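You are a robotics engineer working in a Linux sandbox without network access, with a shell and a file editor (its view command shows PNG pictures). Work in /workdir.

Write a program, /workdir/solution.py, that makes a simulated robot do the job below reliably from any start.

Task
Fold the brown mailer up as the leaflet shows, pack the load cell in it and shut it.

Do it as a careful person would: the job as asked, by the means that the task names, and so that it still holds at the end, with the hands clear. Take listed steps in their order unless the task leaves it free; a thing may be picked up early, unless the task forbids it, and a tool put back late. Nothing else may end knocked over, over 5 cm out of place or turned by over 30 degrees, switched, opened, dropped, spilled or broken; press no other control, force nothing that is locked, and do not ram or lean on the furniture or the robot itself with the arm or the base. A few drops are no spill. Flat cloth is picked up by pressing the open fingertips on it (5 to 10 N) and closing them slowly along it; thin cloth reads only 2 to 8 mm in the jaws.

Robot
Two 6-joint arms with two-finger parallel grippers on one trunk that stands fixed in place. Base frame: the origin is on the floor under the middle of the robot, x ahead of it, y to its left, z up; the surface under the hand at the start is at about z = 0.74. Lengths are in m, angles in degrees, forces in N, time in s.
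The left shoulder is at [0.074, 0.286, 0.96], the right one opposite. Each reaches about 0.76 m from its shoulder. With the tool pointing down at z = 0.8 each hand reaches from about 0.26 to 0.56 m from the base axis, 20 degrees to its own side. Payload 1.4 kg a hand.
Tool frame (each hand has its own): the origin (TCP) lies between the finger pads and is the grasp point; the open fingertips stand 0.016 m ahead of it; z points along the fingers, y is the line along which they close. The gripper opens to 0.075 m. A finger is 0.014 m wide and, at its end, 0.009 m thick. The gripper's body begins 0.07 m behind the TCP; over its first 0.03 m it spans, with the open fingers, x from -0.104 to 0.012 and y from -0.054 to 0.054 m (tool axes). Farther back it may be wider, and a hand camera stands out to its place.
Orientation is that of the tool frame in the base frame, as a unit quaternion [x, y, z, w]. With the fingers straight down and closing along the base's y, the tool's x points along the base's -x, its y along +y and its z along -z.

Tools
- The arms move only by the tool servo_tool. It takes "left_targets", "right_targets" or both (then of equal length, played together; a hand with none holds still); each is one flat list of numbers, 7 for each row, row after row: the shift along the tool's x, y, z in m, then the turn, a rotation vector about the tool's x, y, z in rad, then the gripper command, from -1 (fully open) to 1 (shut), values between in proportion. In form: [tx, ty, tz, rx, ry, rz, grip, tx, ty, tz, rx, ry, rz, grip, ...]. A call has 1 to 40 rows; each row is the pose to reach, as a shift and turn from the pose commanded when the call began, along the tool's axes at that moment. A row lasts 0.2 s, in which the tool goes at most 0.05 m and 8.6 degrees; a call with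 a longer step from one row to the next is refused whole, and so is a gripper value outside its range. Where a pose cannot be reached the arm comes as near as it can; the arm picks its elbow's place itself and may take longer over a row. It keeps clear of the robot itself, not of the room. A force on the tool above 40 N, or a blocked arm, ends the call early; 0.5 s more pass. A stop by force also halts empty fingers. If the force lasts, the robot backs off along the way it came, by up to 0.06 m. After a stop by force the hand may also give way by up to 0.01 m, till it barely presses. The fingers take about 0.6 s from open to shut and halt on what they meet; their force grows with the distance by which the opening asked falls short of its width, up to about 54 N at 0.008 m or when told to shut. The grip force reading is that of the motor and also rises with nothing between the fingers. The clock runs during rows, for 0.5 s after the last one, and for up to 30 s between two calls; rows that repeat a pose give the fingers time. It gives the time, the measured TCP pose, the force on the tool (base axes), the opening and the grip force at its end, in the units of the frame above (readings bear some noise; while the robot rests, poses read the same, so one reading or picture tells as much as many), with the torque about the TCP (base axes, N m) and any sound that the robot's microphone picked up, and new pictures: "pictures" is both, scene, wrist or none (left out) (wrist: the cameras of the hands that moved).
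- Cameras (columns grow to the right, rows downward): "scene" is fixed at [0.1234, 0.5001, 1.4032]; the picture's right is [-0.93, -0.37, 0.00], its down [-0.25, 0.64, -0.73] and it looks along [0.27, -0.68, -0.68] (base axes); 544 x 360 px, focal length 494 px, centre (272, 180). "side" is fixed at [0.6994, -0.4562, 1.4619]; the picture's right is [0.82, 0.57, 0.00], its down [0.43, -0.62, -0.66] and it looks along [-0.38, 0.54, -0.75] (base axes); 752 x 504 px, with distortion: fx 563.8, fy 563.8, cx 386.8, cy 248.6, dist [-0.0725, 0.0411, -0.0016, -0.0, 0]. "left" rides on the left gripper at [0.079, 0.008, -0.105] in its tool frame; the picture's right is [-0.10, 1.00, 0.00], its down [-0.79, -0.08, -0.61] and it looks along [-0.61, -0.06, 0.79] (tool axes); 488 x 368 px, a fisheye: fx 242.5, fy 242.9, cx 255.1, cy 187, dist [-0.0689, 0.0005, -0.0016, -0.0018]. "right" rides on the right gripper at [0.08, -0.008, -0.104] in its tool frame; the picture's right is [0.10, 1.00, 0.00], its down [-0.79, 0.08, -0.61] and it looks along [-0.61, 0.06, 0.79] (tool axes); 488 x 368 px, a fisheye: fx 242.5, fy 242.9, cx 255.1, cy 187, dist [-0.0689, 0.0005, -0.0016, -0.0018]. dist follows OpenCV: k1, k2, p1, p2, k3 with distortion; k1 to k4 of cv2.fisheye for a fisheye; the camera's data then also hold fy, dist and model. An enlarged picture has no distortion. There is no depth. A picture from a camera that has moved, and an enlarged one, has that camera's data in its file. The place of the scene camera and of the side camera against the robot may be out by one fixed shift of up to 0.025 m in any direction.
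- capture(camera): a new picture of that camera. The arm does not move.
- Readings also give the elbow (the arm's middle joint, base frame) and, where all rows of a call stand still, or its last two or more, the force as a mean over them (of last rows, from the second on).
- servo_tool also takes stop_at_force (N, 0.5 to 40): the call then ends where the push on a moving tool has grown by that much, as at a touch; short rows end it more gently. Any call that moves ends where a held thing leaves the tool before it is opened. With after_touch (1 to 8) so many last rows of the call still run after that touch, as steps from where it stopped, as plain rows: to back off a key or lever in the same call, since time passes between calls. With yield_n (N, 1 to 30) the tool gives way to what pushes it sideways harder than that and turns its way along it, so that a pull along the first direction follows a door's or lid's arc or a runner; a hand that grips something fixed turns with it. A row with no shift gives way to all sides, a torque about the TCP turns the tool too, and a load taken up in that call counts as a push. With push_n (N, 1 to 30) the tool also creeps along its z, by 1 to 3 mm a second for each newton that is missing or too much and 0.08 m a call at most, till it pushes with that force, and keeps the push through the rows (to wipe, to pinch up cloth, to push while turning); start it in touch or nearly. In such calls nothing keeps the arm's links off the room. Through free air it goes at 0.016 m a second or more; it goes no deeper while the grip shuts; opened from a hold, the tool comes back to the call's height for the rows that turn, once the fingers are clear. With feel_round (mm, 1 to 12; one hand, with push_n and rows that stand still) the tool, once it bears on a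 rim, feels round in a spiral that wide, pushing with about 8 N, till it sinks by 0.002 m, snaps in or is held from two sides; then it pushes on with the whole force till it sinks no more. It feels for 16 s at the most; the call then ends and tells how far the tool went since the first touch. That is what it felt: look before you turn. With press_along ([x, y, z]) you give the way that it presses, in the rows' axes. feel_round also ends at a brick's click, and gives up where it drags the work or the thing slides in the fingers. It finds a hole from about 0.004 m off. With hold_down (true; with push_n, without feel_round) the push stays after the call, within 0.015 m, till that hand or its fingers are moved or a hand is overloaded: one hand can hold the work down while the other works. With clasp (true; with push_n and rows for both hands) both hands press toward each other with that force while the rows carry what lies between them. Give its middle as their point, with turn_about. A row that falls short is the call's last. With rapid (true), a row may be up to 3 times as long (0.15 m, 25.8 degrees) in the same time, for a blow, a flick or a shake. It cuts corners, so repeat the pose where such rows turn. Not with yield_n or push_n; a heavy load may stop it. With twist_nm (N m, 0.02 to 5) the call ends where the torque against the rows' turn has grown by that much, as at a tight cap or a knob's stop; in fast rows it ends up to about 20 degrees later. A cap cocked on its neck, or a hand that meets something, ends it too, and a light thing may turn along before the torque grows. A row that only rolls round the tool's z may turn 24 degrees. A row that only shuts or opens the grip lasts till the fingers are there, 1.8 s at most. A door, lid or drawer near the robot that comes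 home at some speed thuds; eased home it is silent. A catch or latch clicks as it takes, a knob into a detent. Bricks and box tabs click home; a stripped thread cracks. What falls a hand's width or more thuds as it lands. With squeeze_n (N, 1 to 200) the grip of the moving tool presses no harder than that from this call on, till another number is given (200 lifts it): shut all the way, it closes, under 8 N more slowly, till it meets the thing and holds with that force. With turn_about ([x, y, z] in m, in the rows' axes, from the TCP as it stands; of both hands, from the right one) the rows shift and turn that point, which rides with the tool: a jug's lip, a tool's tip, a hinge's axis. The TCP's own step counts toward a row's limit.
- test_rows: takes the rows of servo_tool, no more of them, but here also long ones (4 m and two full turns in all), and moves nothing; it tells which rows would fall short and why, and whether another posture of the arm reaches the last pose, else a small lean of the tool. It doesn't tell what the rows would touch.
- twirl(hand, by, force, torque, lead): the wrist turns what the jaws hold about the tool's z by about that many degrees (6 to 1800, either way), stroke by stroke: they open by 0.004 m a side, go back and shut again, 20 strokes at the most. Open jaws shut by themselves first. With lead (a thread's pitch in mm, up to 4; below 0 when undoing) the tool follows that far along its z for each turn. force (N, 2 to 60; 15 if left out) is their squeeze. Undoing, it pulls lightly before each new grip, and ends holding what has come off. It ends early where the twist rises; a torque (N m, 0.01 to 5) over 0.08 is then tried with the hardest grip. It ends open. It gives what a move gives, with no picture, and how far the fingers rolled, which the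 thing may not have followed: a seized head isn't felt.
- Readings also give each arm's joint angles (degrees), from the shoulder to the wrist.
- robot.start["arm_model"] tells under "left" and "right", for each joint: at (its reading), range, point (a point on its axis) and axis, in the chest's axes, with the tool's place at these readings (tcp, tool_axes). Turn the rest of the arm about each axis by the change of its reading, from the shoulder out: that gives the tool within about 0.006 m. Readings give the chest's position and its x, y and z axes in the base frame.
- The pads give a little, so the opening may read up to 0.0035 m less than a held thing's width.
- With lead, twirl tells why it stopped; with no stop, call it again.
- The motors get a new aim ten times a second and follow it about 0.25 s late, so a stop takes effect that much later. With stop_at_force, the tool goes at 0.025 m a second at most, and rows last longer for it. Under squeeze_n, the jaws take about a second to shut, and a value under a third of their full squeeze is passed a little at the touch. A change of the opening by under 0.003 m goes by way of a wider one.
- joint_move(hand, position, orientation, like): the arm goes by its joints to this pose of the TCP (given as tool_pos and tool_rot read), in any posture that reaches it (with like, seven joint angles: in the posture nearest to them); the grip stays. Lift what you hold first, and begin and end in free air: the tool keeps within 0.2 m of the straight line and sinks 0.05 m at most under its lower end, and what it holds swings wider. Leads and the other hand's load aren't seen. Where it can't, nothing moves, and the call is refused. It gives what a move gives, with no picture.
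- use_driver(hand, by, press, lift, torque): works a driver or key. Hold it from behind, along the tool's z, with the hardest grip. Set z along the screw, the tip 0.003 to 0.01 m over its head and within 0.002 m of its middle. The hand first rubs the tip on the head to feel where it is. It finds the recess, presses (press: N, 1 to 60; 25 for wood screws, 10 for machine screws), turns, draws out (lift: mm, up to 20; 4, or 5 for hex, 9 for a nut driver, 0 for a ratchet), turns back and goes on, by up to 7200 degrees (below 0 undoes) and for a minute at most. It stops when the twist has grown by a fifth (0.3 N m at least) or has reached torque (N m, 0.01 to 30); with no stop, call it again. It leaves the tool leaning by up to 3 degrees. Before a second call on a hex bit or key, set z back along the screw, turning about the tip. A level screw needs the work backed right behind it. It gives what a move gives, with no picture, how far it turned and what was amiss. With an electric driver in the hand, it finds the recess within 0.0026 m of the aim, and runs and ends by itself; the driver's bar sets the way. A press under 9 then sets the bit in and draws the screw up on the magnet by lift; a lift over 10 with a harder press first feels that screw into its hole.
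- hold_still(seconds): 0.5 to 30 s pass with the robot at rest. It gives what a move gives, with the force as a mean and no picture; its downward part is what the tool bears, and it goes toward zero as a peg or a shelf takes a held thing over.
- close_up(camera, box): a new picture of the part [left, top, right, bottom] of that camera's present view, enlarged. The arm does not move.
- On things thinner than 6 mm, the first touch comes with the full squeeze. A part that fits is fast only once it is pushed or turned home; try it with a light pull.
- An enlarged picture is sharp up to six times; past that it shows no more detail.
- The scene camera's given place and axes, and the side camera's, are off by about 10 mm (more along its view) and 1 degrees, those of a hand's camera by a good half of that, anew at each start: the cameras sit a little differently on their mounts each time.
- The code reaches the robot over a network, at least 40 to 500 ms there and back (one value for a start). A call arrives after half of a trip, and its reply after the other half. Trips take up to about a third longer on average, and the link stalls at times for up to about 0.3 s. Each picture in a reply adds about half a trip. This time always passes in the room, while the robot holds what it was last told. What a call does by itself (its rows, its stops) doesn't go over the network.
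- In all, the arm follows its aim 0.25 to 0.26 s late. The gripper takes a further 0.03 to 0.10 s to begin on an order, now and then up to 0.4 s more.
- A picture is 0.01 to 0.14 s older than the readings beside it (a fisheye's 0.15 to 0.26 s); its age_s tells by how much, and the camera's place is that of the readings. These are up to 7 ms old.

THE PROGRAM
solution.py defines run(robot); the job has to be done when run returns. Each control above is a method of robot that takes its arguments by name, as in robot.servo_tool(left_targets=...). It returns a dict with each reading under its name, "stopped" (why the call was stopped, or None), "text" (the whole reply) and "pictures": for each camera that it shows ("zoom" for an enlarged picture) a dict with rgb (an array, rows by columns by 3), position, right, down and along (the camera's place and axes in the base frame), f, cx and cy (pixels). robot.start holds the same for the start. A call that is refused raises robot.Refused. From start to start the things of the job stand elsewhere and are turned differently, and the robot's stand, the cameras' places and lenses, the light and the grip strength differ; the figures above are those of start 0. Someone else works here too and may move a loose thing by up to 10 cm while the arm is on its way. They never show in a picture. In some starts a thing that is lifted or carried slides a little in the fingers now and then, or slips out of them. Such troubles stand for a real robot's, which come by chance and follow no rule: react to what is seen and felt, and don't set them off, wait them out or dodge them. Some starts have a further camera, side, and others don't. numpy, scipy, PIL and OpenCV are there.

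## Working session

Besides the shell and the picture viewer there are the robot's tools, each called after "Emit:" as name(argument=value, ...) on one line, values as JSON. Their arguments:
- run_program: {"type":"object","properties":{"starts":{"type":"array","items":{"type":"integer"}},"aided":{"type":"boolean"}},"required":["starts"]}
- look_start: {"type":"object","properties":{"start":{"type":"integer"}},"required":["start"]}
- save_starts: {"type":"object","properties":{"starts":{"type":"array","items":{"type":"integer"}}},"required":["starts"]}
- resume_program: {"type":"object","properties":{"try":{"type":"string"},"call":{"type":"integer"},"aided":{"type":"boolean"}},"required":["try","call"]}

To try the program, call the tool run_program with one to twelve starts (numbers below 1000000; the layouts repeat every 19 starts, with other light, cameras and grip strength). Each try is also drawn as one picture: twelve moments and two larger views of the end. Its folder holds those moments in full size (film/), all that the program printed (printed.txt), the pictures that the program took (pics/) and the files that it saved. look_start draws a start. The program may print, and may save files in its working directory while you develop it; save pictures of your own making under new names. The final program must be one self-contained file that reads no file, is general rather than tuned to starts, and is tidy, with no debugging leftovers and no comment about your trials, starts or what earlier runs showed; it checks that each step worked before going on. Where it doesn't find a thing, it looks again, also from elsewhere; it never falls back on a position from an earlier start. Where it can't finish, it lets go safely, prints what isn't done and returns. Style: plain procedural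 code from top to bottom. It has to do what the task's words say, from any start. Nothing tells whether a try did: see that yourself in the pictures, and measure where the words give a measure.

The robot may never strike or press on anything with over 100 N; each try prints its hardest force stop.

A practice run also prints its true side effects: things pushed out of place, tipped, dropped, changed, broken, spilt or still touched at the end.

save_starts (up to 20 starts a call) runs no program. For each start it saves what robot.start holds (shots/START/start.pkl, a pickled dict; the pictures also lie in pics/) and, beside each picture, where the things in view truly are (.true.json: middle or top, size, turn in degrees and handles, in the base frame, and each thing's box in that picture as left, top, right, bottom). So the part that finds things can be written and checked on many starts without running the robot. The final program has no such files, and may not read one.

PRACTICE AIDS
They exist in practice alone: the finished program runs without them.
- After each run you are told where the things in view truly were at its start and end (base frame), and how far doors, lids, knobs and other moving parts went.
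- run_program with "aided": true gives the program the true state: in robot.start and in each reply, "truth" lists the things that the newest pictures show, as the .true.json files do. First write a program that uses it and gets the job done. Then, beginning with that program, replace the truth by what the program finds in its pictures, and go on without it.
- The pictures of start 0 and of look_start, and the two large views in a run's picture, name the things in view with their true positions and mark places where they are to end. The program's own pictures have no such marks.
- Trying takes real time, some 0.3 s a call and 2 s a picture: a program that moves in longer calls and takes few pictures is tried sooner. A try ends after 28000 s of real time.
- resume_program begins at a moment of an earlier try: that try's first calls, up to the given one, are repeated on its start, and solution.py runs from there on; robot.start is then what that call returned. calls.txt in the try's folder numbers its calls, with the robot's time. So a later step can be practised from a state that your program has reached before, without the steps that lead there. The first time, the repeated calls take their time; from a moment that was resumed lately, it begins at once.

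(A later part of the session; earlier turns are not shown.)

```bash
cd /workdir; cat src/p2.py; cat src/harness.py; cat mk.py
```

```text
# ---------------------------------------------------------------- pictures

MAT_HUE = np.array([-0.17, 0, -0.13])       # log of the mat's colour over its green, after white balance
GRID_STEP = 4
GRID = np.mgrid[100:900:GRID_STEP, -500:600:GRID_STEP].transpose(1, 2, 0).astype(float)


def stated_camera(picture):
    left, _, right = np.linalg.svd(np.stack([picture['right'], picture['down'], picture['along']], 1))
    return pose(np.array(picture['position']) * 1000, left @ right)


def project(lens, points):
    """The fisheye's pixels for points given in its own frame."""
    off = np.hypot(points[..., 0], points[..., 1]) + 1e-9
    angle = np.minimum(np.arctan2(off, points[..., 2]), 1.4)
    scale = angle * np.polyval([*lens['dist'][::-1], 1], angle ** 2) / off
    return points[..., :2] * scale[..., None] * [lens['f'], lens['fy']] + [lens['cx'] - 0.5, lens['cy'] - 0.5]


def sample(image, pixels):
    flat = pixels.reshape(-1, pixels.shape[-2], 2).astype(np.float32)
    return cv2.remap(image, flat[..., 0], flat[..., 1], cv2.INTER_LINEAR).reshape(
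        *pixels.shape[:-1], *image.shape[2:])


def white_balance(picture):
    """Gains that give the mat, the greenest large thing in view, its standard hue."""
    pixels = cv2.GaussianBlur(picture['rgb'].astype(np.float32), (0, 0), 2).reshape(-1, 3)
    pixels = pixels[pixels[:, 1] > 0.6 * np.percentile(pixels[:, 1], 75)]
    hue = np.log((pixels + 1) / (pixels[:, 1:2] + 1))
    mat = hue[:, 0] < np.percentile(hue[:, 0], 12)
    for _ in range(3):
        mat = norm(hue - np.median(hue[mat], 0), axis=1) < 0.07
    return np.exp(MAT_HUE - np.median(hue[mat], 0)).astype(np.float32)


def hidden_by_hands(hand, picture):
    """The pixels of this hand's picture that its own fingers and the other hand cover."""
    camera = inv(tool_pose(hand) @ S['mounts'][hand])
    mask = np.zeros(picture['rgb'].shape[:2], np.uint8)
    for owner, count in ((hand, 13), (OTHER[hand], None)):
        for corners in apply(camera, hand_corners(tool_pose(owner), opening(owner)))[:count]:
            if corners[:, 2].min() > 5:
                points = (corners[:, None] + corners).reshape(-1, 3)
                cv2.fillConvexPoly(mask, cv2.convexHull(np.int32(project(picture, points))), 1)
    return mask > 0


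def make_view(hand, picture):
    """A picture with its camera's pose and with maps of what its pixels show."""
    rgb = cv2.GaussianBlur(picture['rgb'] * S['gains'][hand], (0, 0), 0.7)
    red, green, blue = cv2.GaussianBlur(rgb, (0, 0), 0.8).transpose(2, 0, 1) + 2
    u, w = np.log(red / green), np.log(blue / green)
    mat = (u < -0.07) & (w > -0.4) & (w < 0.05) & (green > 35)
    level = np.median(green[mat]) if mat.sum() > 2000 else 120
    card = (u - 0.35 * w > 0.17) & (u < 0.42) & (w > -0.65) & (green > 0.25 * level)
    dark = (green < 0.5 * level) & ~card & (u > -0.13) | (green < 0.25 * level)
    dark |= hidden_by_hands(hand, picture) & ~card & (u > -0.13)
    mat &= ~dark
    shade = np.log(cv2.GaussianBlur(rgb.mean(2), (0, 0), 1.2) + 5)
    evidence = np.select([card, mat, dark], [1, -1, 0], -0.5).astype(np.float32)
    return {
        'hand': hand, 'joints': inverse(hand, reading(hand))[0], 'grey': rgb.mean(2),
        'shade': np.float32(np.log(rgb.mean(2) + 10)),
        'lens': {name: picture[name] for name in ('f', 'fy', 'cx', 'cy', 'dist')},
        'card': np.float32(card), 'mat': np.float32(mat), 'open': np.float32(~dark),
        'tape': np.float32((w < -0.55) & (u > -0.1) & (u < 0.3) & (green > 0.7 * level)),
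        'metal': np.float32((abs(u - 0.02) < 0.09) & (w > -0.14) & (green > 0.7 * level)),
        'backdrop': rgb[..., 1] - 0.82 * rgb[..., 0], 'level': level,
        'evidence': evidence, 'small': cv2.resize(evidence, None, fx=0.5, fy=0.5, interpolation=cv2.INTER_AREA),
        'slope': np.dstack(np.gradient(shade)[::-1]).astype(np.float32)}


def camera_pose(view):
    hand = view['hand']
    return forward(hand, view['joints'] + S['offsets'][hand]) @ S['mounts'][hand]


def from_above(views, layer, height=0, grid=GRID):
    """A layer of these views, as a map on a level plane; and how many of the views see each place."""
    points = np.dstack([grid, np.full(grid.shape[:2], TABLE + height)])
    total, seen = np.zeros((2, *grid.shape[:2]), np.float32)
    for view in views:
        pixels = project(view['lens'], apply(inv(camera_pose(view)), points))
        total += sample(view[layer] * view['open'], pixels)
        seen += sample(view['open'], pixels)
    return total / np.maximum(seen, 1), seen


def find_blank(views):
    """The rough pose of the flat blank, wherever it lies, and the share of it that shows as card."""
    evidence, _ = from_above(views, 'evidence')
    outlines = [outline for _, _, _, outline in PANELS.values()]
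    best = (-np.inf, None)
    for yaw in range(0, 360, 6):
        shape = np.zeros((121, 121), np.float32)
        for outline in outlines:
            corners = (outline @ rz(yaw)[:2, :2].T)[:, ::-1] / GRID_STEP + 60
            cv2.fillPoly(shape, [np.int32(corners * 8)], 1, shift=3)
        fringe = cv2.dilate(shape, np.ones((7, 7))) - shape
        score = cv2.filter2D(evidence, -1, (shape - 0.3 * fringe) / shape.sum(), borderType=cv2.BORDER_CONSTANT)
        spot = np.unravel_index(score.argmax(), score.shape)
        if score[spot] > best[0]:
            best = (score[spot], on_table(*GRID[spot], yaw))
    return best[1], best[0]


def find_work_area(views):
    """The bounds of the free mat: near and left edges, the leaflet's foot, and the tape on the right."""
    (mat, seen), (tape, _), (card, _) = (from_above(views, layer) for layer in ('mat', 'tape', 'card'))
    xs, ys = GRID[:, 0, 0], GRID[0, :, 1]
    beside_mat = cv2.blur(mat, (13, 1)) > 0.4
    stripe = cv2.blur((tape * beside_mat).sum(0, keepdims=True), (5, 1))[0]
    if stripe.max() < 6:
        return None
    tape_y = ys[stripe.argmax()]
    free = (mat > 0.5) & (ys > tape_y)
    free = cv2.morphologyEx(np.uint8(free), cv2.MORPH_OPEN, np.ones((3, 3))) > 0
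    columns, rows = free[:, free.sum(0) > 10].T, free[free.sum(1) > 10]
    near = np.percentile([xs[column][0] for column in columns], 25)
    left = np.percentile([ys[row][-1] for row in rows], 75)
    inside = (seen > 0.9) & (ys > tape_y + 20) & (ys < left - 20)
    leaflet = (inside * (1 - mat - card)).sum(1) > 0.4 * inside.sum(1)
    return {'tape': tape_y, 'near': near, 'left': left, 'far': min(xs[leaflet & (xs > near + 300)], default=xs[-1])}


def round_edges(view, grid, height):
    """For each place of a 1 mm grid, how much of a circle as wide as the cell this view shows around it."""
    shade, _ = from_above([{**view, 'open': np.ones_like(view['open'])}], 'shade', height, grid)
    along_x, along_y = np.gradient(cv2.GaussianBlur(shade, (0, 0), 0.8))
    edges = (along_x + 1j * along_y) ** 2 / (along_x ** 2 + along_y ** 2 + 0.02 ** 2)
    x, y = np.mgrid[-40:41, -40:41]
    circle = np.exp(-0.5 * (np.hypot(x, y) - CELL_RADIUS) ** 2)
    circle = circle / circle.sum() * np.exp(2j * np.arctan2(y, x))
    return sum(cv2.filter2D(np.float32(part(edges)), -1, np.float32(part(circle))) for part in (np.real, np.imag))


def find_disc(views, grid, height):
    """The place on the grid that looks most like the cell's bright round top, and how much it does."""
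    step = grid[1, 0, 0] - grid[0, 0, 0]
    metal, _ = from_above(views, 'metal', height, grid)
    half = int(40 / step)
    radius = np.hypot(*np.mgrid[-half:half + 1, -half:half + 1]) * step
    disc, ring = radius < CELL_RADIUS, (radius >= CELL_RADIUS) & (radius < 38)
    score = cv2.filter2D(metal, -1, np.float32(disc / disc.sum() - ring / ring.sum()))
    if step < 2:
        score = 0.4 * score + round_edges(views[0], grid, height)
    grid, score = grid[half:-half, half:-half], score[half:-half, half:-half]
    spot = np.unravel_index(score.argmax(), score.shape)
    return grid[spot], score[spot]


# ---------------------------------------------------------------- fitting the model to a picture

def overlap(view, frames):
    """How much card, less how much mat, the picture shows within the model's silhouette."""
    places, _, owners = COARSE_RIM
    pixels = project(view['lens'], place_points(frames, places, owners))
    shape = np.zeros(view['small'].shape, np.uint8)
    for outline in np.split(np.int32(pixels * 4), np.flatnonzero(np.diff(owners)) + 1):
        cv2.fillPoly(shape, [outline], 1, shift=3)
    return 4 * float((view['small'] * shape).sum())


def edge_support(view, frames):
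    """The length of the model's visible edges that the picture bears out, less the rest."""
    places, steps, owners = COARSE_RIM
    points = place_points(frames, places, owners)
    visible = first_hit(frames, points, [0]) > 1 - 4 / norm(points, axis=1)
    pixels = project(view['lens'], points)
    along = project(view['lens'], place_points(frames, places + steps, owners)) - pixels
    across = unit(along[:, ::-1] * [1, -1])
    beside = pixels[:, None] + np.array([-1.5, 0, 1.5])[:, None] * across[:, None]
    contrast = abs((sample(view['slope'], beside) * across[:, None]).sum(2)).max(1)
    weight = visible * sample(view['open'], beside).min(1) * norm(along, axis=1)
    return float(weight @ (np.minimum(contrast / 0.04, 1) - 0.4))


def rough_fit(view, frame, angles, spreads, slack):
    """Search over the mailer's place on the table and the angles named in spreads; gives the best score, too."""
    camera, names = inv(camera_pose(view)), list(spreads)
    start = np.r_[planar(frame), [angles.get(name, 0) for name in names]]
    spread = np.r_[slack, slack, slack / 3, list(spreads.values())]

    def score(v, edges):
        frames = placed_panels(camera @ on_table(*v[:3]), {**angles, **dict(zip(names, v[3:]))})
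        total = overlap(view, frames) - 40 * (((v - start) / spread) ** 2).sum()
        return total + 6 * edge_support(view, frames) if edges else total

    def best_of(v, changes, edges):
        return max((v + change for change in changes), key=lambda trial: score(trial, edges))

    axes = np.eye(len(start))
    bends = dict(zip(names, axes[3:]))
    shears = [(bends[PANELS[name][0]] - bends[name], spreads[name]) for name in names if PANELS[name][0] in names]
    shifts = product(*[np.linspace(-1, 1, 7) * 2.5 * slack] * 2, np.linspace(-1, 1, 5) * 0.7 * slack)
    v = best_of(start, [np.array(shift) @ axes[:3] for shift in shifts], False)
    for step, edges in ((10, False), (5, False), (2.5, False), (2, True), (1, True)):
        for _ in range(2):
            for axis in axes[:3] * [[1], [1], [0.5]]:
                v = best_of(v, np.outer([0, -step, step], axis), edges)
        for axis, width in list(zip(axes[3:], spread[3:])) + shears:
            nearby = np.array([0, -2, -1, 1, 2]) * step
            trials = (start - v) @ unit(axis) / norm(axis) + np.arange(-2.5 * width, 2.5 * width + 1, 5)
            v = best_of(v, np.outer(np.r_[nearby, trials] if step in (10, 2) else nearby, axis), edges)
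    return score(v, True), on_table(*v[:3]), {**angles, **dict(zip(names, v[3:]))}


def silhouette(view, frames):
    """The rim points that stand against the backdrop, with their panels, pixels and outward normals."""
    places, steps, owners = FINE_RIM
    turns = frames[owners, :3, :3]
    points, along = place_points(frames, places, owners), np.einsum('nij,nj->ni', turns, unit(steps))
    outward = unit(np.cross(along, points))
    outward *= np.sign((outward * np.cross(along, turns[:, :, 2])).sum(1, keepdims=True))
    places = places + np.outer(np.sign((outward * turns[:, :, 2]).sum(1)), [0, 0, CARD / 2])
    points = place_points(frames, places, owners)
    free = np.all([np.isinf(first_hit(frames, points + outward * d, [-CARD / 2, CARD / 2])) for d in (2, 5)], 0)
    pixels = project(view['lens'], points)
    normals = unit((project(view['lens'], points + along) - pixels)[:, ::-1] * [1, -1])
    normals *= np.sign((normals * (project(view['lens'], points + outward) - pixels)).sum(1, keepdims=True))
    free &= sample(view['open'], pixels[:, None] + np.array([[-4], [4]]) * normals[:, None]).min(1) > 0.9
    return places[free], owners[free], pixels[free], normals[free]


def find_edges(view, pixels, normals, reach):
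    """How far along each normal the card ends in the picture, and whether it is found to."""
    steps = np.arange(-reach - 3, reach + 3.1, 0.5)
    line = pixels[:, None] + steps[:, None] * normals[:, None]
    backdrop, evidence = sample(view['backdrop'], line), sample(view['evidence'], line)
    rise, steps = backdrop[:, 8:-4] - backdrop[:, 4:-8], steps[6:-6]
    fits = (evidence[:, :-12] > 0.3) & (evidence[:, 12:] < -0.3)
    score = np.where(fits, rise, 0) * np.exp(-0.5 * (steps / reach) ** 2)
    i, j = np.arange(len(pixels)), np.clip(score.argmax(1), 1, len(steps) - 2)
    a, b, c = rise[i, j - 1], rise[i, j], rise[i, j + 1]
    offsets = steps[j] + 0.25 * np.clip((c - a) / np.maximum(2 * b - a - c, 1e-6), -2, 2)
    return offsets, score[i, j] > 0.025 * view['level']


def fine_fit(view, frame, angles, names, level=True):
    """Pull the model's silhouette onto the card's edges; also gives the share of it that agrees."""
    camera = inv(camera_pose(view))
    spread = np.r_[[10, 10, 0.3, 0.1, 0.1, 3] if level else [20, 20, 20, 8, 8, 8], [1.5] * len(names)]

    def model(v):
        return frame @ twist(v), {**angles, **{name: angles[name] + d for name, d in zip(names, v[6:])}}

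    def panels(v):
        there, bent = model(v)
        return placed_panels(camera @ there, bent)

    v = np.zeros(len(spread))
    for reach in (8, 5, 3, 3) if level else (20, 14, 9, 6, 4, 3, 3):
        places, owners, pixels, normals = silhouette(view, panels(v))
        if len(places) < 40:
            return frame, angles, 0
        offsets, found = find_edges(view, pixels, normals, reach)
        moved = [project(view['lens'], place_points(panels(v + d), places, owners)) for d in np.eye(len(v)) / 100]
        slopes = ((np.array(moved) - pixels) * normals).sum(2).T * 100
        change = np.zeros(len(v))
        for _ in range(5):
            weighted = slopes.T * found / (1 + ((offsets - slopes @ change) / (0.2 * reach)) ** 2)
            change = np.linalg.solve(weighted @ slopes + np.diag(spread ** -2), weighted @ offsets - v / spread ** 2)
        v = v + change
    return *model(v), np.mean(found & (abs(offsets - slopes @ change) < 1.5))




# ================================================================ development harness
import pickle, base64, copy, traceback, time, os
np.set_printoptions(suppress=True, linewidth=200, precision=1)
STATE = None
UNTIL = None
BUDGET = 190
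TRACE = []
CAM = 'scene'
TXT = open('out.txt', 'a')
LOG, MARKS, LOOKS, TRUTH, N = [], {}, [], {}, [-1]
def say(*a): TXT.write(' '.join(map(str, a)) + '\n'); TXT.flush()
def print_(*a): say('>>', N[0], *a)
def tang():
    out = {}
    for n, t in TRUTH.items():
        if 'now' in t and n.startswith('brown'):
            w = n.split()[2:]; s = {'left': 'L', 'right': 'R'}.get(w[0], ''); k = ' '.join(w[1:] if s else w)
            out[{'front wall': 'front', 'back wall': 'back', 'lid': 'lid', 'tuck flap': 'flap', 'outer wall': 'outer', 'wall top': 'top', 'inner wall': 'inner', 'front ear': 'frontear', 'back ear': 'backear', 'lid wing': 'wing'}[k] + s] = t['now']
    return out
def tpose():
    t = TRUTH.get('brown mailer')
    return None if t is None else np.array([t['centre'][0] * 1000, t['centre'][1] * 1000, t['yaw']])
def small(r):
    r = {k: v for k, v in r.items() if k not in ('arm_model', 'text')}
    r['pictures'] = {c: {**p, 'rgb': cv2.imencode('.png', p['rgb'])[1].tobytes()} for c, p in (r.get('pictures') or {}).items()}
    return r
def state(): return copy.deepcopy({k: (v if k != 'reply' else {a: b for a, b in v.items() if a not in ('pictures', 'arm_model')}) for k, v in S.items() if k != 'robot'})
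class Spy:
    def __init__(s, robot): s.r = robot; s.Refused = robot.Refused; s.start = robot.start
    def __getattr__(s, name):
        def call(**k):
            stack = [f.name for f in traceback.extract_stack()[:-1] if f.name not in ('play', 'move', 'run', 'attempt', 'travel', 'move_both', '<module>', '<lambda>', 'look_', 'wrapped') and f.filename == __file__ ][-3:]
            try: r = getattr(s.r, name)(**k)
            except s.Refused as e: say('   refused', name, stack, e); raise
            N[0] += 1
            if MARKS and N[0] - MARKS[max(MARKS)][1] > BUDGET: raise RuntimeError('budget')
            if r.get('truth'): TRUTH.clear()
            for t in r.get('truth') or []: TRUTH[t['name']] = t
            LOG.append((N[0], stack, small(r), dict(S['aim']), {k: S.get(k) for k in ('mailer', 'offsets')}))
            for a, b in r.items():
                if not a.startswith(('left_', 'right_', 'chest', 'text', 'clock', 'truth', 'pictures', 'stopped in', 'stops so')) and b and 'joints allow' not in a or 'leant' in a:
                    say('  !', N[0], stack[-1:], a[:60], str(b)[:110])
            return r
        return call
def draw(view, rgb, frame, angles):
    im = (255 * (rgb[..., ::-1] / 255.) ** .75).astype(np.uint8).copy()
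    F = placed_panels(inv(camera_pose(view)) @ frame, angles); P = place_points(F, FINE_RIM[0], FINE_RIM[2])
    for u in project(view['lens'], P[first_hit(F, P, [0]) > .97]) * 16: cv2.circle(im, tuple(np.int32(u).tolist()), 10, (0, 0, 255), -1, cv2.LINE_AA, 4)
    return im
_look, _fine, _cell, _cal = look, fine_fit, look_for_cell, solve_calibration
SHARE = []
_mv = make_view
def make_view(hand, picture): return {**_mv(hand, picture), 'rgb': picture['rgb']}
def fine_fit(*a, **k):
    out = _fine(*a, **k); SHARE.append(out[2]); return out
def look(hand, slack=10):
    before = state(); SHARE.clear(); n0 = N[0]
    try: view = _look(hand, slack)
    finally: LOOKS.append((n0 + 1, hand, slack, before, copy.deepcopy(TRUTH)))
    T, t = tang(), tpose(); A = S['angles']
    d = '' if t is None else planar(S['mailer']) - t
    if t is not None: d[2] = wrap(d[2])
    names = [n for n in A if n in before['unsure'] or abs(A[n] - T.get(n, A[n])) > 14 or n in ('front', 'back') and A[n]]
    say(f'  {N[0]} look {hand[0]}', np.round(planar(S['mailer'])).astype(int), d, ' '.join(f"{n}={A[n]:.0f}/{T.get(n, -99):.0f}" for n in names), 'q', *['%.2f' % s for s in SHARE])
    cv2.imwrite(f'look{N[0]:03d}.jpg', draw(view, view['rgb'], S['mailer'], A))
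    return view
def look_for_cell(*a, **k):
    _cell(*a, **k)
_near, _disc = cell_seen_near, find_disc
DISC = [0]
def find_disc(*a):
    out = _disc(*a); DISC[0] = out; return out
def cell_seen_near(view, place, *a, **k):
    ok = _near(view, place, *a, **k); t = TRUTH.get('load cell')
    say(f'  {N[0]} disc', ok, DISC[0][0] - place, '%.2f' % DISC[0][1], '' if t is None else DISC[0][0] - np.array(t['centre'][:2]) * 1000); return ok
def solve_calibration(s):
    out = _cal(s); say('  cal', len(s), 'worst %.1f' % out[3], *out[1].values(), 'q', min(SHARE)); return out
_play = play
def play(paths, *a, **k):
    st = [f for f in traceback.extract_stack() if f.filename == __file__]
    out = _play(paths, *a, **k)
    names = [f.name for f in st]
    hit = [f for f in st if f.name in TRACE or f.lineno in TRACE]
    if hit and names.count('play') == 1 and 'travel' not in names and 'look' not in names:
        TRUTH.clear(); r = S['robot'].capture(camera=CAM); t = TRUTH.get('brown mailer', {})
        cv2.imwrite(f'tr{N[0]:03d}.jpg', r['pictures'][CAM]['rgb'][..., ::-1])
        say(f'    {N[0]} {hit[-1].name}:{hit[-1].lineno}', *[f'{h[0]}{np.round(fingertips(h)).astype(int)} g{opening(h):.1f}' for h in paths], '|', *[f'{n}={v:.0f}' for n, v in tang().items() if abs(v) > 2], '|', np.int32(np.array(t.get('centre', [0])) * 1000), t.get('yaw'), t.get('tilt'))
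    return out
TRIES = 3
def attempt(name, step, _a=attempt):
    if TRIES > 1: return _a(name, step)
    try: step(); return True
    except Trouble as e: say('>>', N[0], e)
def run(robot):
    global print
    print = print_
    os.makedirs('.', exist_ok=True)
    spy = Spy(robot); first = 0
    if STATE and robot.start['clock'] > 0:
        st, N[0], first, T = min(pickle.loads(base64.b64decode(STATE)), key=lambda m: abs(m[0]['reply']['clock'] - robot.start['clock'])); S.update({'clicked': False, 'maybe': (), 'adrift': set(), **st}); S['robot'] = spy; TRUTH.update(T)
    else:
        for t in robot.start.get('truth') or []: TRUTH[t['name']] = t
        begin(spy); LOG.append((-1, [], small(robot.start), dict(S['aim']))); N[0] = 0
    try:
        for index, (name, step) in list(enumerate(STEPS))[first:]:
            MARKS[index] = (state(), N[0], index, copy.deepcopy(TRUTH))
            if index == UNTIL: break
            say('==', index, name, 'call', N[0], 't', S['reply']['clock'], {k: int(v) for k, v in S['area'].items()} if index == 2 else '')
            if not attempt(name, step): say('FAILED', index); break
        else: stand_back(); say('DONE t', S['reply']['clock'])
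    except Exception:
        say('CRASH', '\n'.join(l for l in traceback.format_exc().split('\n')[-7:]))
    finally:
        pickle.dump(LOG, open('log.pkl', 'wb')); pickle.dump(MARKS, open('marks.pkl', 'wb')); pickle.dump(LOOKS, open('looks.pkl', 'wb'))
# mk.py [clean] [until=N] [from=RUN:STEP] [extra=file]
import sys,pickle,base64,glob
s=''.join(open(f'/workdir/src/p{i}.py').read() for i in (1,2,3,4));a=dict((x.split('=')+[1])[:2] for x in sys.argv[1:])
if 'clean' not in a:
    s+=open('/workdir/src/harness.py').read()
    if 'until' in a: s=s.replace('UNTIL = None','UNTIL = '+a['until'])
    if 'trace' in a: s=s.replace('TRACE = []','TRACE = %r'%a['trace'].split(','))
    if 'budget' in a: s=s.replace('BUDGET = 190','BUDGET = '+a['budget'])
    if 'once' in a: s=s.replace('TRIES = 3','TRIES = 1')
    if 'cam' in a: s=s.replace("CAM = 'scene'",'CAM = %r'%a['cam'])
    if 'from' in a:
        M=[]
        for f in a['from'].split(','):
            r,k=f.split(':');d=glob.glob('/workdir/runs/%03d_start%s'%(int(r.split('.')[0]),(r.split('.')+['*'])[1]))[0];m=pickle.load(open(d+'/marks.pkl','rb'))[int(k)];M.append(m);print('resume',d.split('/')[-1],'call',m[1])
        s=s.replace('STATE = None','STATE = %r'%base64.b64encode(pickle.dumps(M)).decode())
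    if 'extra' in a: s+=open(a['extra']).read()
compile(s,'solution.py','exec');open('/workdir/solution.py','w').write(s)
```

```bash
cd /workdir; cat tr.sh; echo; awk '/^== 12/{f=1} f' runs/081_start6/out.txt | grep -v "left the tool" | cut -c1-260 | head -70
```

```text
#!/bin/bash
# tr.sh RUNDIR names... : trace lines with only these angles
d=$(ls -d runs/$1* | tail -1); shift
python3 - "$d" "$@" <<'P'
import sys,re
for l in open(sys.argv[1]+'/out.txt'):
    p=l.rstrip().split('|')
    if len(p)==3:
        a=dict(x.split('=') for x in p[1].split());print(re.sub(' +',' ',p[0]),*[f'{n}={a.get(n,"-")}' for n in sys.argv[2:]],re.sub(' +',' ',p[2]))
    else: print(l.rstrip()[:170].replace('the commanded pose is now the measured one',''))
P

== 12 shut the lid call 506 t 1094.0 
  509 look l [435 164 -89] [ 9.7 -8.9 -0.2] front=79/78 back=87/-99 q 0.89
    512 fold_right_wing:1783 l[-117   50  102] g44.0 | topL=78 backearL=89 outerL=89 innerL=100 frontearL=89 back=87 | [425 173 741] -89.0 0
    514 fold_right_wing:1783 l[-46  48  85] g44.0 | topL=78 backearL=89 innerL=100 outerL=89 back=87 frontearL=89 front=78 topR=78 backearR=89 | [425 173 741] -89.0 0
    516 fold_right_wing:1783 l[-45  48  87] g2.4 | topL=78 backearL=89 innerL=100 outerL=90 back=87 frontearL=89 front=78 topR=78 backearR=89 | [427 173 741] -89.0 0
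    518 fold_right_wing:1784 l[-46  48  86] g2.3 | topL=78 backearL=89 innerL=100 outerL=90 back=87 frontearL=89 front=78 topR=78 backearR=89 | [427 173 741] -89.0 0
  520 look r [435 165 -89] [ 7.6 -8.1 -0.3] front=80/78 back=88/87 q 0.92
    523 fold_right_wing:1788 r[123  71 100] g0.0 | topL=78 backearL=89 innerL=100 outerL=89 back=87 frontearL=89 topR=78 backearR=89 outerR=90 | [427 173 741] -89.0 0
    525 fold_right_wing:1788 r[47 46 88] g37.5 | wingR=126 topR=78 topL=78 backearR=89 backearL=89 innerR=101 outerR=90 innerL=100 outerL=89 back=87 | [426 173 741] -89.0 0
    527 fold_right_wing:1788 r[36 40 91] g20.3 | wingR=146 topR=78 topL=78 backearR=89 backearL=89 innerR=101 outerR=90 innerL=100 outerL=89 back=87 | [426 173 741] -89.0 0
    529 fold_right_wing:1788 r[47 44 92] g13.2 | wingR=151 topR=78 topL=78 backearL=89 backearR=89 innerR=101 innerL=100 outerR=90 outerL=89 back=87 | [424 173 741] -90.0 0
    531 fold_right_wing:1788 r[50 44 92] g13.2 | wingR=147 topR=78 topL=78 backearL=89 backearR=89 innerR=101 innerL=100 outerR=90 outerL=89 back=87 | [424 173 741] -90.0 0
    533 fold_right_wing:1788 r[50 47 92] g2.8 | wingR=172 topL=78 topR=78 backearL=89 backearR=89 innerL=100 innerR=101 outerL=89 outerR=90 back=87 | [422 172 741] -90.0 0
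    535 fold_right_wing:1792 l[-43  45  87] g2.4 | wingR=172 topL=78 topR=78 backearL=89 backearR=89 innerL=100 innerR=101 outerL=89 outerR=90 back=87 | [422 172 741] -90.0 0
    537 fold_right_wing:1792 l[-43  48  87] g44.5 | wingR=172 topR=78 topL=78 backearL=89 backearR=89 innerR=101 innerL=100 outerR=90 outerL=89 back=87 | [422 173 741] -90.0 0
    539 fold_right_wing:1792 l[-121   50  136] g44.5 | wingR=172 topR=78 backearR=89 innerR=101 outerR=90 back=87 frontearR=89 topL=78 backearL=89 front=78 | [422 173 741] -90.0 0
    541 fold_right_wing:1796 r[51 47 88] g3.4 | wingR=172 topR=78 backearR=89 innerR=101 outerR=90 back=87 frontearR=89 topL=78 backearL=89 front=78 | [423 173 741] -91.0 0
  543 look l [432 164 -91] [ 9.1 -8.9 -0.3] front=79/78 back=87/87 lid=-2/-2 wingR=170/172 q 0.96
    546 shut_lid:1834 l[-124   72   98] g0.0 | wingR=172 topR=78 backearR=89 innerR=101 outerR=90 back=87 frontearR=89 topL=78 backearL=89 outerL=89 | [423 173 741] -91.0 0
    548 shut_lid:1834 l[-63  71  91] g38.2 | wingR=172 wingL=24 lid=-2 topR=78 backearR=89 innerR=101 outerR=90 backearL=89 back=87 topL=78 frontearR=89 innerL=100 | [414 169 742] -88.0 0
    550 shut_lid:1834 l[-57  65  92] g20.0 | wingR=172 wingL=21 lid=-3 topR=78 backearR=89 innerR=101 outerR=90 backearL=89 topL=78 back=87 innerL=100 outerL=89 | [415 165 742] -88.0 1
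    552 shut_lid:1834 l[-59  60  91] g13.4 | wingR=172 wingL=19 lid=-3 topR=78 backearR=89 innerR=101 backearL=89 outerR=90 topL=78 back=86 innerL=100 outerL=89 | [415 164 742] -88.0 1
    554 shut_lid:1834 l[-59  60  91] g13.4 | wingR=172 wingL=20 lid=-3 topR=78 backearR=89 innerR=101 backearL=89 outerR=90 topL=78 back=86 innerL=100 outerL=89 | [415 164 742] -88.0 1
    556 shut_lid:1834 l[-59  60  90] g13.4 | wingR=172 wingL=20 lid=-3 topR=78 backearR=89 innerR=101 backearL=89 outerR=90 topL=78 back=86 innerL=100 outerL=89 | [415 164 742] -88.0 1
    558 shut_lid:1834 l[-59  57  90] g0.1 | wingR=172 wingL=12 lid=-3 topR=78 backearR=89 topL=78 backearL=89 innerR=101 outerR=90 back=86 innerL=100 outerL=89 | [417 165 742] -89.0 0
>> 558 Trying to shut the lid: the left wing did not fold.
  569 look l [430 158 -86] [ 9.8 -9.5 -0.6] front=77/78 back=88/-99 wingL=17/10 wingR=106/104 q 0.86
    572 fold_right_wing:1783 l[-116   50  101] g44.1 | wingL=10 topL=78 backearL=89 outerL=89 innerL=100 frontearL=89 back=86 front=78 | [420 167 741] -85.0 0
    574 fold_right_wing:1783 l[-46  49  86] g44.1 | wingL=10 topL=78 backearL=89 innerL=100 outerL=89 back=86 frontearL=89 wingR=104 front=78 topR=78 backearR=89 | [420 167 741] -85.0 0
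    576 fold_right_wing:1783 l[-45  48  89] g2.3 | lid=-3 topL=78 backearL=89 innerL=100 outerL=89 back=86 frontearL=89 wingR=104 front=78 topR=78 backearR=89 | [419 167 741] -85.0 0
    578 fold_right_wing:1784 l[-46  48  88] g2.2 | lid=-3 topL=78 backearL=89 innerL=100 outerL=89 back=86 frontearL=89 wingR=104 front=78 topR=78 backearR=89 | [419 167 741] -85.0 0
  580 look r [429 158 -86] [ 9.7 -8.6 -1.2] front=77/78 back=89/86 q 0.90
    583 fold_right_wing:1788 r[110  43  94] g44.0 | lid=-3 wingR=104 topL=78 backearL=89 innerL=100 topR=78 outerL=89 back=86 backearR=89 outerR=89 innerR=101 | [419 167 741] -85.0 0
    585 fold_right_wing:1788 r[45 51 94] g37.6 | wingR=132 lid=-3 topL=78 topR=78 backearL=89 backearR=89 innerL=100 innerR=101 outerL=89 back=86 outerR=89 | [419 167 741] -85.0 0
    587 fold_right_wing:1788 r[33 43 96] g20.1 | wingR=148 lid=-3 topR=78 topL=78 backearL=89 backearR=89 innerR=101 innerL=100 outerR=89 outerL=89 back=86 | [419 167 741] -85.0 0
    589 fold_right_wing:1788 r[47 44 90] g10.7 | wingR=153 lid=-2 topR=78 topL=78 backearR=89 backearL=89 innerR=101 outerR=89 innerL=100 outerL=89 back=86 | [417 167 741] -87.0 0
    591 fold_right_wing:1788 r[52 44 90] g12.6 | wingR=143 lid=-2 topR=78 topL=78 backearR=89 backearL=89 innerR=101 outerR=89 innerL=100 outerL=89 back=86 | [416 166 741] -87.0 0
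    593 fold_right_wing:1788 r[51 46 90] g2.7 | wingR=172 lid=-3 topR=78 topL=78 backearR=89 backearL=89 innerR=101 outerR=89 innerL=100 outerL=89 back=86 | [415 166 741] -87.0 0
    595 fold_right_wing:1792 l[-44  46  89] g2.3 | wingR=172 lid=-3 topR=78 topL=78 backearR=89 backearL=89 innerR=101 outerR=89 innerL=100 outerL=89 back=86 | [415 166 741] -87.0 0
    597 fold_right_wing:1792 l[-44  49  89] g44.5 | wingR=172 wingL=6 lid=-3 topR=78 topL=78 backearR=89 backearL=89 innerR=101 outerR=89 innerL=100 back=86 outerL=89 | [415 166 741] -87.0 0
    599 fold_right_wing:1792 l[-122   49  136] g44.5 | wingR=172 lid=-3 topR=78 backearR=89 wingL=6 innerR=101 outerR=89 back=86 frontearR=89 topL=78 backearL=89 front=78 | [415 167 741] -87.0 0
    601 fold_right_wing:1796 r[53 48 87] g2.6 | wingR=172 lid=-3 topR=78 backearR=89 wingL=6 innerR=101 outerR=89 back=86 frontearR=89 topL=78 backearL=89 front=78 | [416 167 741] -88.0 0
  603 look l [426 158 -88] [10.  -8.7 -0.4] front=77/78 back=87/86 lid=-6/-3 wingR=170/172 q 0.96
    606 shut_lid:1834 l[-124   71   96] g0.0 | wingR=172 wingL=6 lid=-3 topR=78 backearR=89 innerR=101 outerR=89 back=86 frontearR=89 backearL=89 topL=78 outerL=89 | [416 167 741] -88.0 0
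    608 shut_lid:1834 l[-45  52  88] g38.3 | wingL=151 wingR=172 lid=-2 topR=78 backearR=89 topL=78 backearL=89 innerR=101 outerR=89 innerL=100 back=85 outerL=89 | [413 166 742] -87.0 0
    610 shut_lid:1834 l[-28  40  91] g20.2 | wingL=155 wingR=172 topR=78 topL=78 backearR=89 backearL=89 back=85 innerR=101 innerL=100 outerR=89 outerL=89 | [414 167 742] -88.0 1
    612 shut_lid:1834 l[-47  42  93] g13.5 | wingL=156 wingR=172 lid=-2 topR=78 topL=78 backearR=89 backearL=89 innerR=101 outerR=89 innerL=100 outerL=89 back=85 | [413 167 741] -87.0 0
    614 shut_lid:1834 l[-49  42  93] g13.4 | wingL=153 wingR=172 lid=-2 topR=78 topL=78 backearR=89 backearL=89 innerR=101 outerR=89 innerL=100 outerL=89 back=85 | [413 167 741] -87.0 0
    616 shut_lid:1834 l[-49  46  92] g4.3 | wingL=172 wingR=172 lid=-2 topR=78 topL=78 backearR=89 backearL=89 innerR=101 outerR=89 innerL=100 outerL=89 back=85 | [413 167 742] -87.0 0
    618 shut_lid:1834 l[-48  46  93] g4.3 | wingL=172 wingR=172 lid=-2 topR=78 topL=78 backearR=89 backearL=89 innerR=101 outerR=89 innerL=100 outerL=89 back=85 | [413 167 742] -87.0 0
    620 shut_lid:1834 l[-49  32  92] g51.1 | wingL=98 wingR=172 lid=-2 topL=78 topR=78 backearR=89 backearL=89 innerL=100 outerL=89 innerR=101 outerR=89 back=85 | [413 167 742] -87.0 0
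    622 shut_lid:1834 l[-118   32   96] g51.1 | wingR=172 lid=-2 wingL=98 topR=78 backearR=89 innerR=101 topL=78 outerR=89 back=85 backearL=89 outerL=89 innerL=100 | [413 167 741] -87.0 0
    624 shut_lid:1834 l[-147   33  139] g51.1 | wingR=172 topR=78 backearR=89 innerR=101 outerR=89 back=85 frontearR=89 wingL=98 topL=78 front=78 backearL=89 | [413 167 741] -87.0 0
  626 look l [422 159 -88] [ 9.1 -9.3 -0.3] front=78/78 back=83/84 wingL=97/98 q 0.97
    629 shut_lid:1836 l[-10  90 165] g0.3 | wingR=172 topR=78 backearR=89 innerR=101 outerR=89 back=84 wingL=98 frontearR=89 front=78 topL=78 backearL=89 | [413 168 741] -88.0 0
    631 shut_lid:1836 l[ -9  73 166] g0.3 r[51 55 87] g2.6 | wingR=172 flap=6 topR=78 backearR=89 innerR=101 outerR=89 back=84 wingL=98 frontearR=89 front=78 topL=78 backearL=89 | [413 168 741] -87.0 0
    633 shut_lid:1836 l[ -9  70 167] g7.8 r[51 55 87] g2.6 | wingR=172 flap=13 topR=78 backearR=89 innerR=101 outerR=89 back=84 wingL=98 frontearR=89 front=78 topL=78 backearL=89 | [413 167 741] -87.0 0
    635 shut_lid:1836 l[ -9  63 165] g19.7 r[51 55 87] g2.6 | wingR=172 flap=27 topR=78 backearR=89 innerR=101 outerR=89 back=84 wingL=98 frontearR=89 front=78 topL=78 backearL=89 | [412 167 741] -87.0 0
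    637 shut_lid:1836 l[ -9  65 166] g31.8 r[51 54 87] g2.6 | wingR=172 flap=30 topR=78 backearR=89 innerR=101 outerR=89 back=84 wingL=98 frontearR=89 front=78 topL=78 backearL=89 | [411 166 741] -86.0 0
    639 shut_lid:1836 l[ -9  70 166] g42.4 r[51 54 87] g2.6 | wingR=172 flap=31 topR=78 backearR=89 innerR=101 outerR=89 back=84 wingL=98 frontearR=89 front=78 topL=78 backearL=89 | [411 166 741] -86.0 0
    641 shut_lid:1836 l[ -8  74 161] g42.4 r[50 53 86] g2.6 | wingR=172 flap=29 topR=78 backearR=89 innerR=101 outerR=89 back=84 wingL=98 frontearR=89 front=78 topL=78 backearL=89 | [411 166 741] -86.0 0
    643 shut_lid:1836 l[ -8  77 160] g42.2 r[50 52 87] g2.6 | wingR=172 flap=28 topR=78 backearR=89 innerR=101 outerR=89 back=84 wingL=98 frontearR=89 front=78 topL=78 backearL=89 | [411 166 741] -86.0 0
>> 643 Trying to shut the lid: the tuck flap did not bend.
  654 look l [422 158 -86] [10.  -9.2 -0.6] front=78/78 back=83/-99 flap=23/13 wingR=83/104 q 0.87
  657 look l [422 158 -86] [ 9.8 -8.6 -0.7] front=78/78 back=84/-99 wingR=86/104 q 0.87
    660 fold_right_wing:1786 l[-55 -54  67] g30.2 | frontearL=89 topL=78 innerL=100 outerL=89 front=78 wingL=98 backearL=89 back=84 frontearR=89 topR=78 flap=13 innerR=101 | [412 167 741] -85.0 0
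    662 fold_right_wing:1786 l[-31 -50  39] g30.2 | frontearL=89 front=78 topL=78 innerL=100 outerL=89 backearL=89 wingL=98 back=84 frontearR=89 innerR=101 topR=78 outerR=89 | [412 167 741] -85.0 0
    664 fold_right_wing:1786 l[-31 -50  38] g2.2 | frontearL=89 front=81 topL=78 innerL=100 outerL=89 backearL=89 wingL=98 back=84 frontearR=89 innerR=101 topR=78 outerR=90 | [413 167 742] -86.0 0
    666 fold_right_wing:1786 l[-32 -30  38] g3.0 | frontearL=89 front=92 topL=79 innerL=100 outerL=90 backearL=89 wingL=98 back=84 frontearR=89 innerR=101 topR=78 outerR=90 | [426 166 742] -88.0 1
    668 fold_right_wing:1786 l[-31 -38  37] g2.4 | frontearL=89 front=88 topL=79 innerL=100 outerL=90 backearL=89 wingL=98 back=84 frontearR=89 innerR=101 topR=78 outerR=90 | [423 168 741] -86.0 0
```

```bash
cd /workdir; cat crop.py | head -20; python3 crop.py 81.6 150 60 420 300 4 546 548 550 626 629 631 633 635 637 639 641 643; ls runs/081_start6/*.jpg | tail -5
```

```text
# crop.py RUN.START x0 y0 x1 y1 cols n1 n2 ... -> /tmp/s.jpg
import cv2,numpy as np,sys,glob
d=glob.glob('/workdir/runs/%03d_start%s'%(int(sys.argv[1].split('.')[0]),(sys.argv[1].split('.')+['*'])[1]))[0]
x0,y0,x1,y1,cols=map(int,sys.argv[2:7]);ims=[]
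for f in sys.argv[7:]:
    im=cv2.imread(f'{d}/tr{int(f):03d}.jpg')[y0:y1,x0:x1]; im=cv2.resize(im,(360,int(360*(y1-y0)/(x1-x0))),interpolation=cv2.INTER_CUBIC); im=(255*(im/255.)**.7).astype(np.uint8)
    cv2.putText(im,str(f),(4,16),0,0.6,(0,255,255),1); ims.append(im)
while len(ims)%cols: ims.append(ims[0]*0)
cv2.imwrite('/tmp/s.jpg',np.vstack([np.hstack(ims[i:i+cols]) for i in range(0,len(ims),cols)]))
runs/081_start6/tr754.jpg
runs/081_start6/tr756.jpg
runs/081_start6/tr761.jpg
runs/081_start6/tr763.jpg
runs/081_start6/tr765.jpg[ WARN:0@0.066] global loadsave.cpp:275 findDecoder imread_('/workdir/runs/081_start6/tr626.jpg'): can't open/read file: check file path/integrity
Traceback (most recent call last):
  File "/workdir/crop.py", line 6, in <module>
    im=cv2.imread(f'{d}/tr{int(f):03d}.jpg')[y0:y1,x0:x1]; im=cv2.resize(im,(360,int(360*(y1-y0)/(x1-x0))),interpolation=cv2.INTER_CUBIC); im=(255*(im/255.)**.7).astype(np.uint8)
       ~~~~~~~~~~~~~~~~~~~~~~~~~~~~~~~~~~~~~^^^^^^^^^^^^^
TypeError: 'NoneType' object is not subscriptable
```

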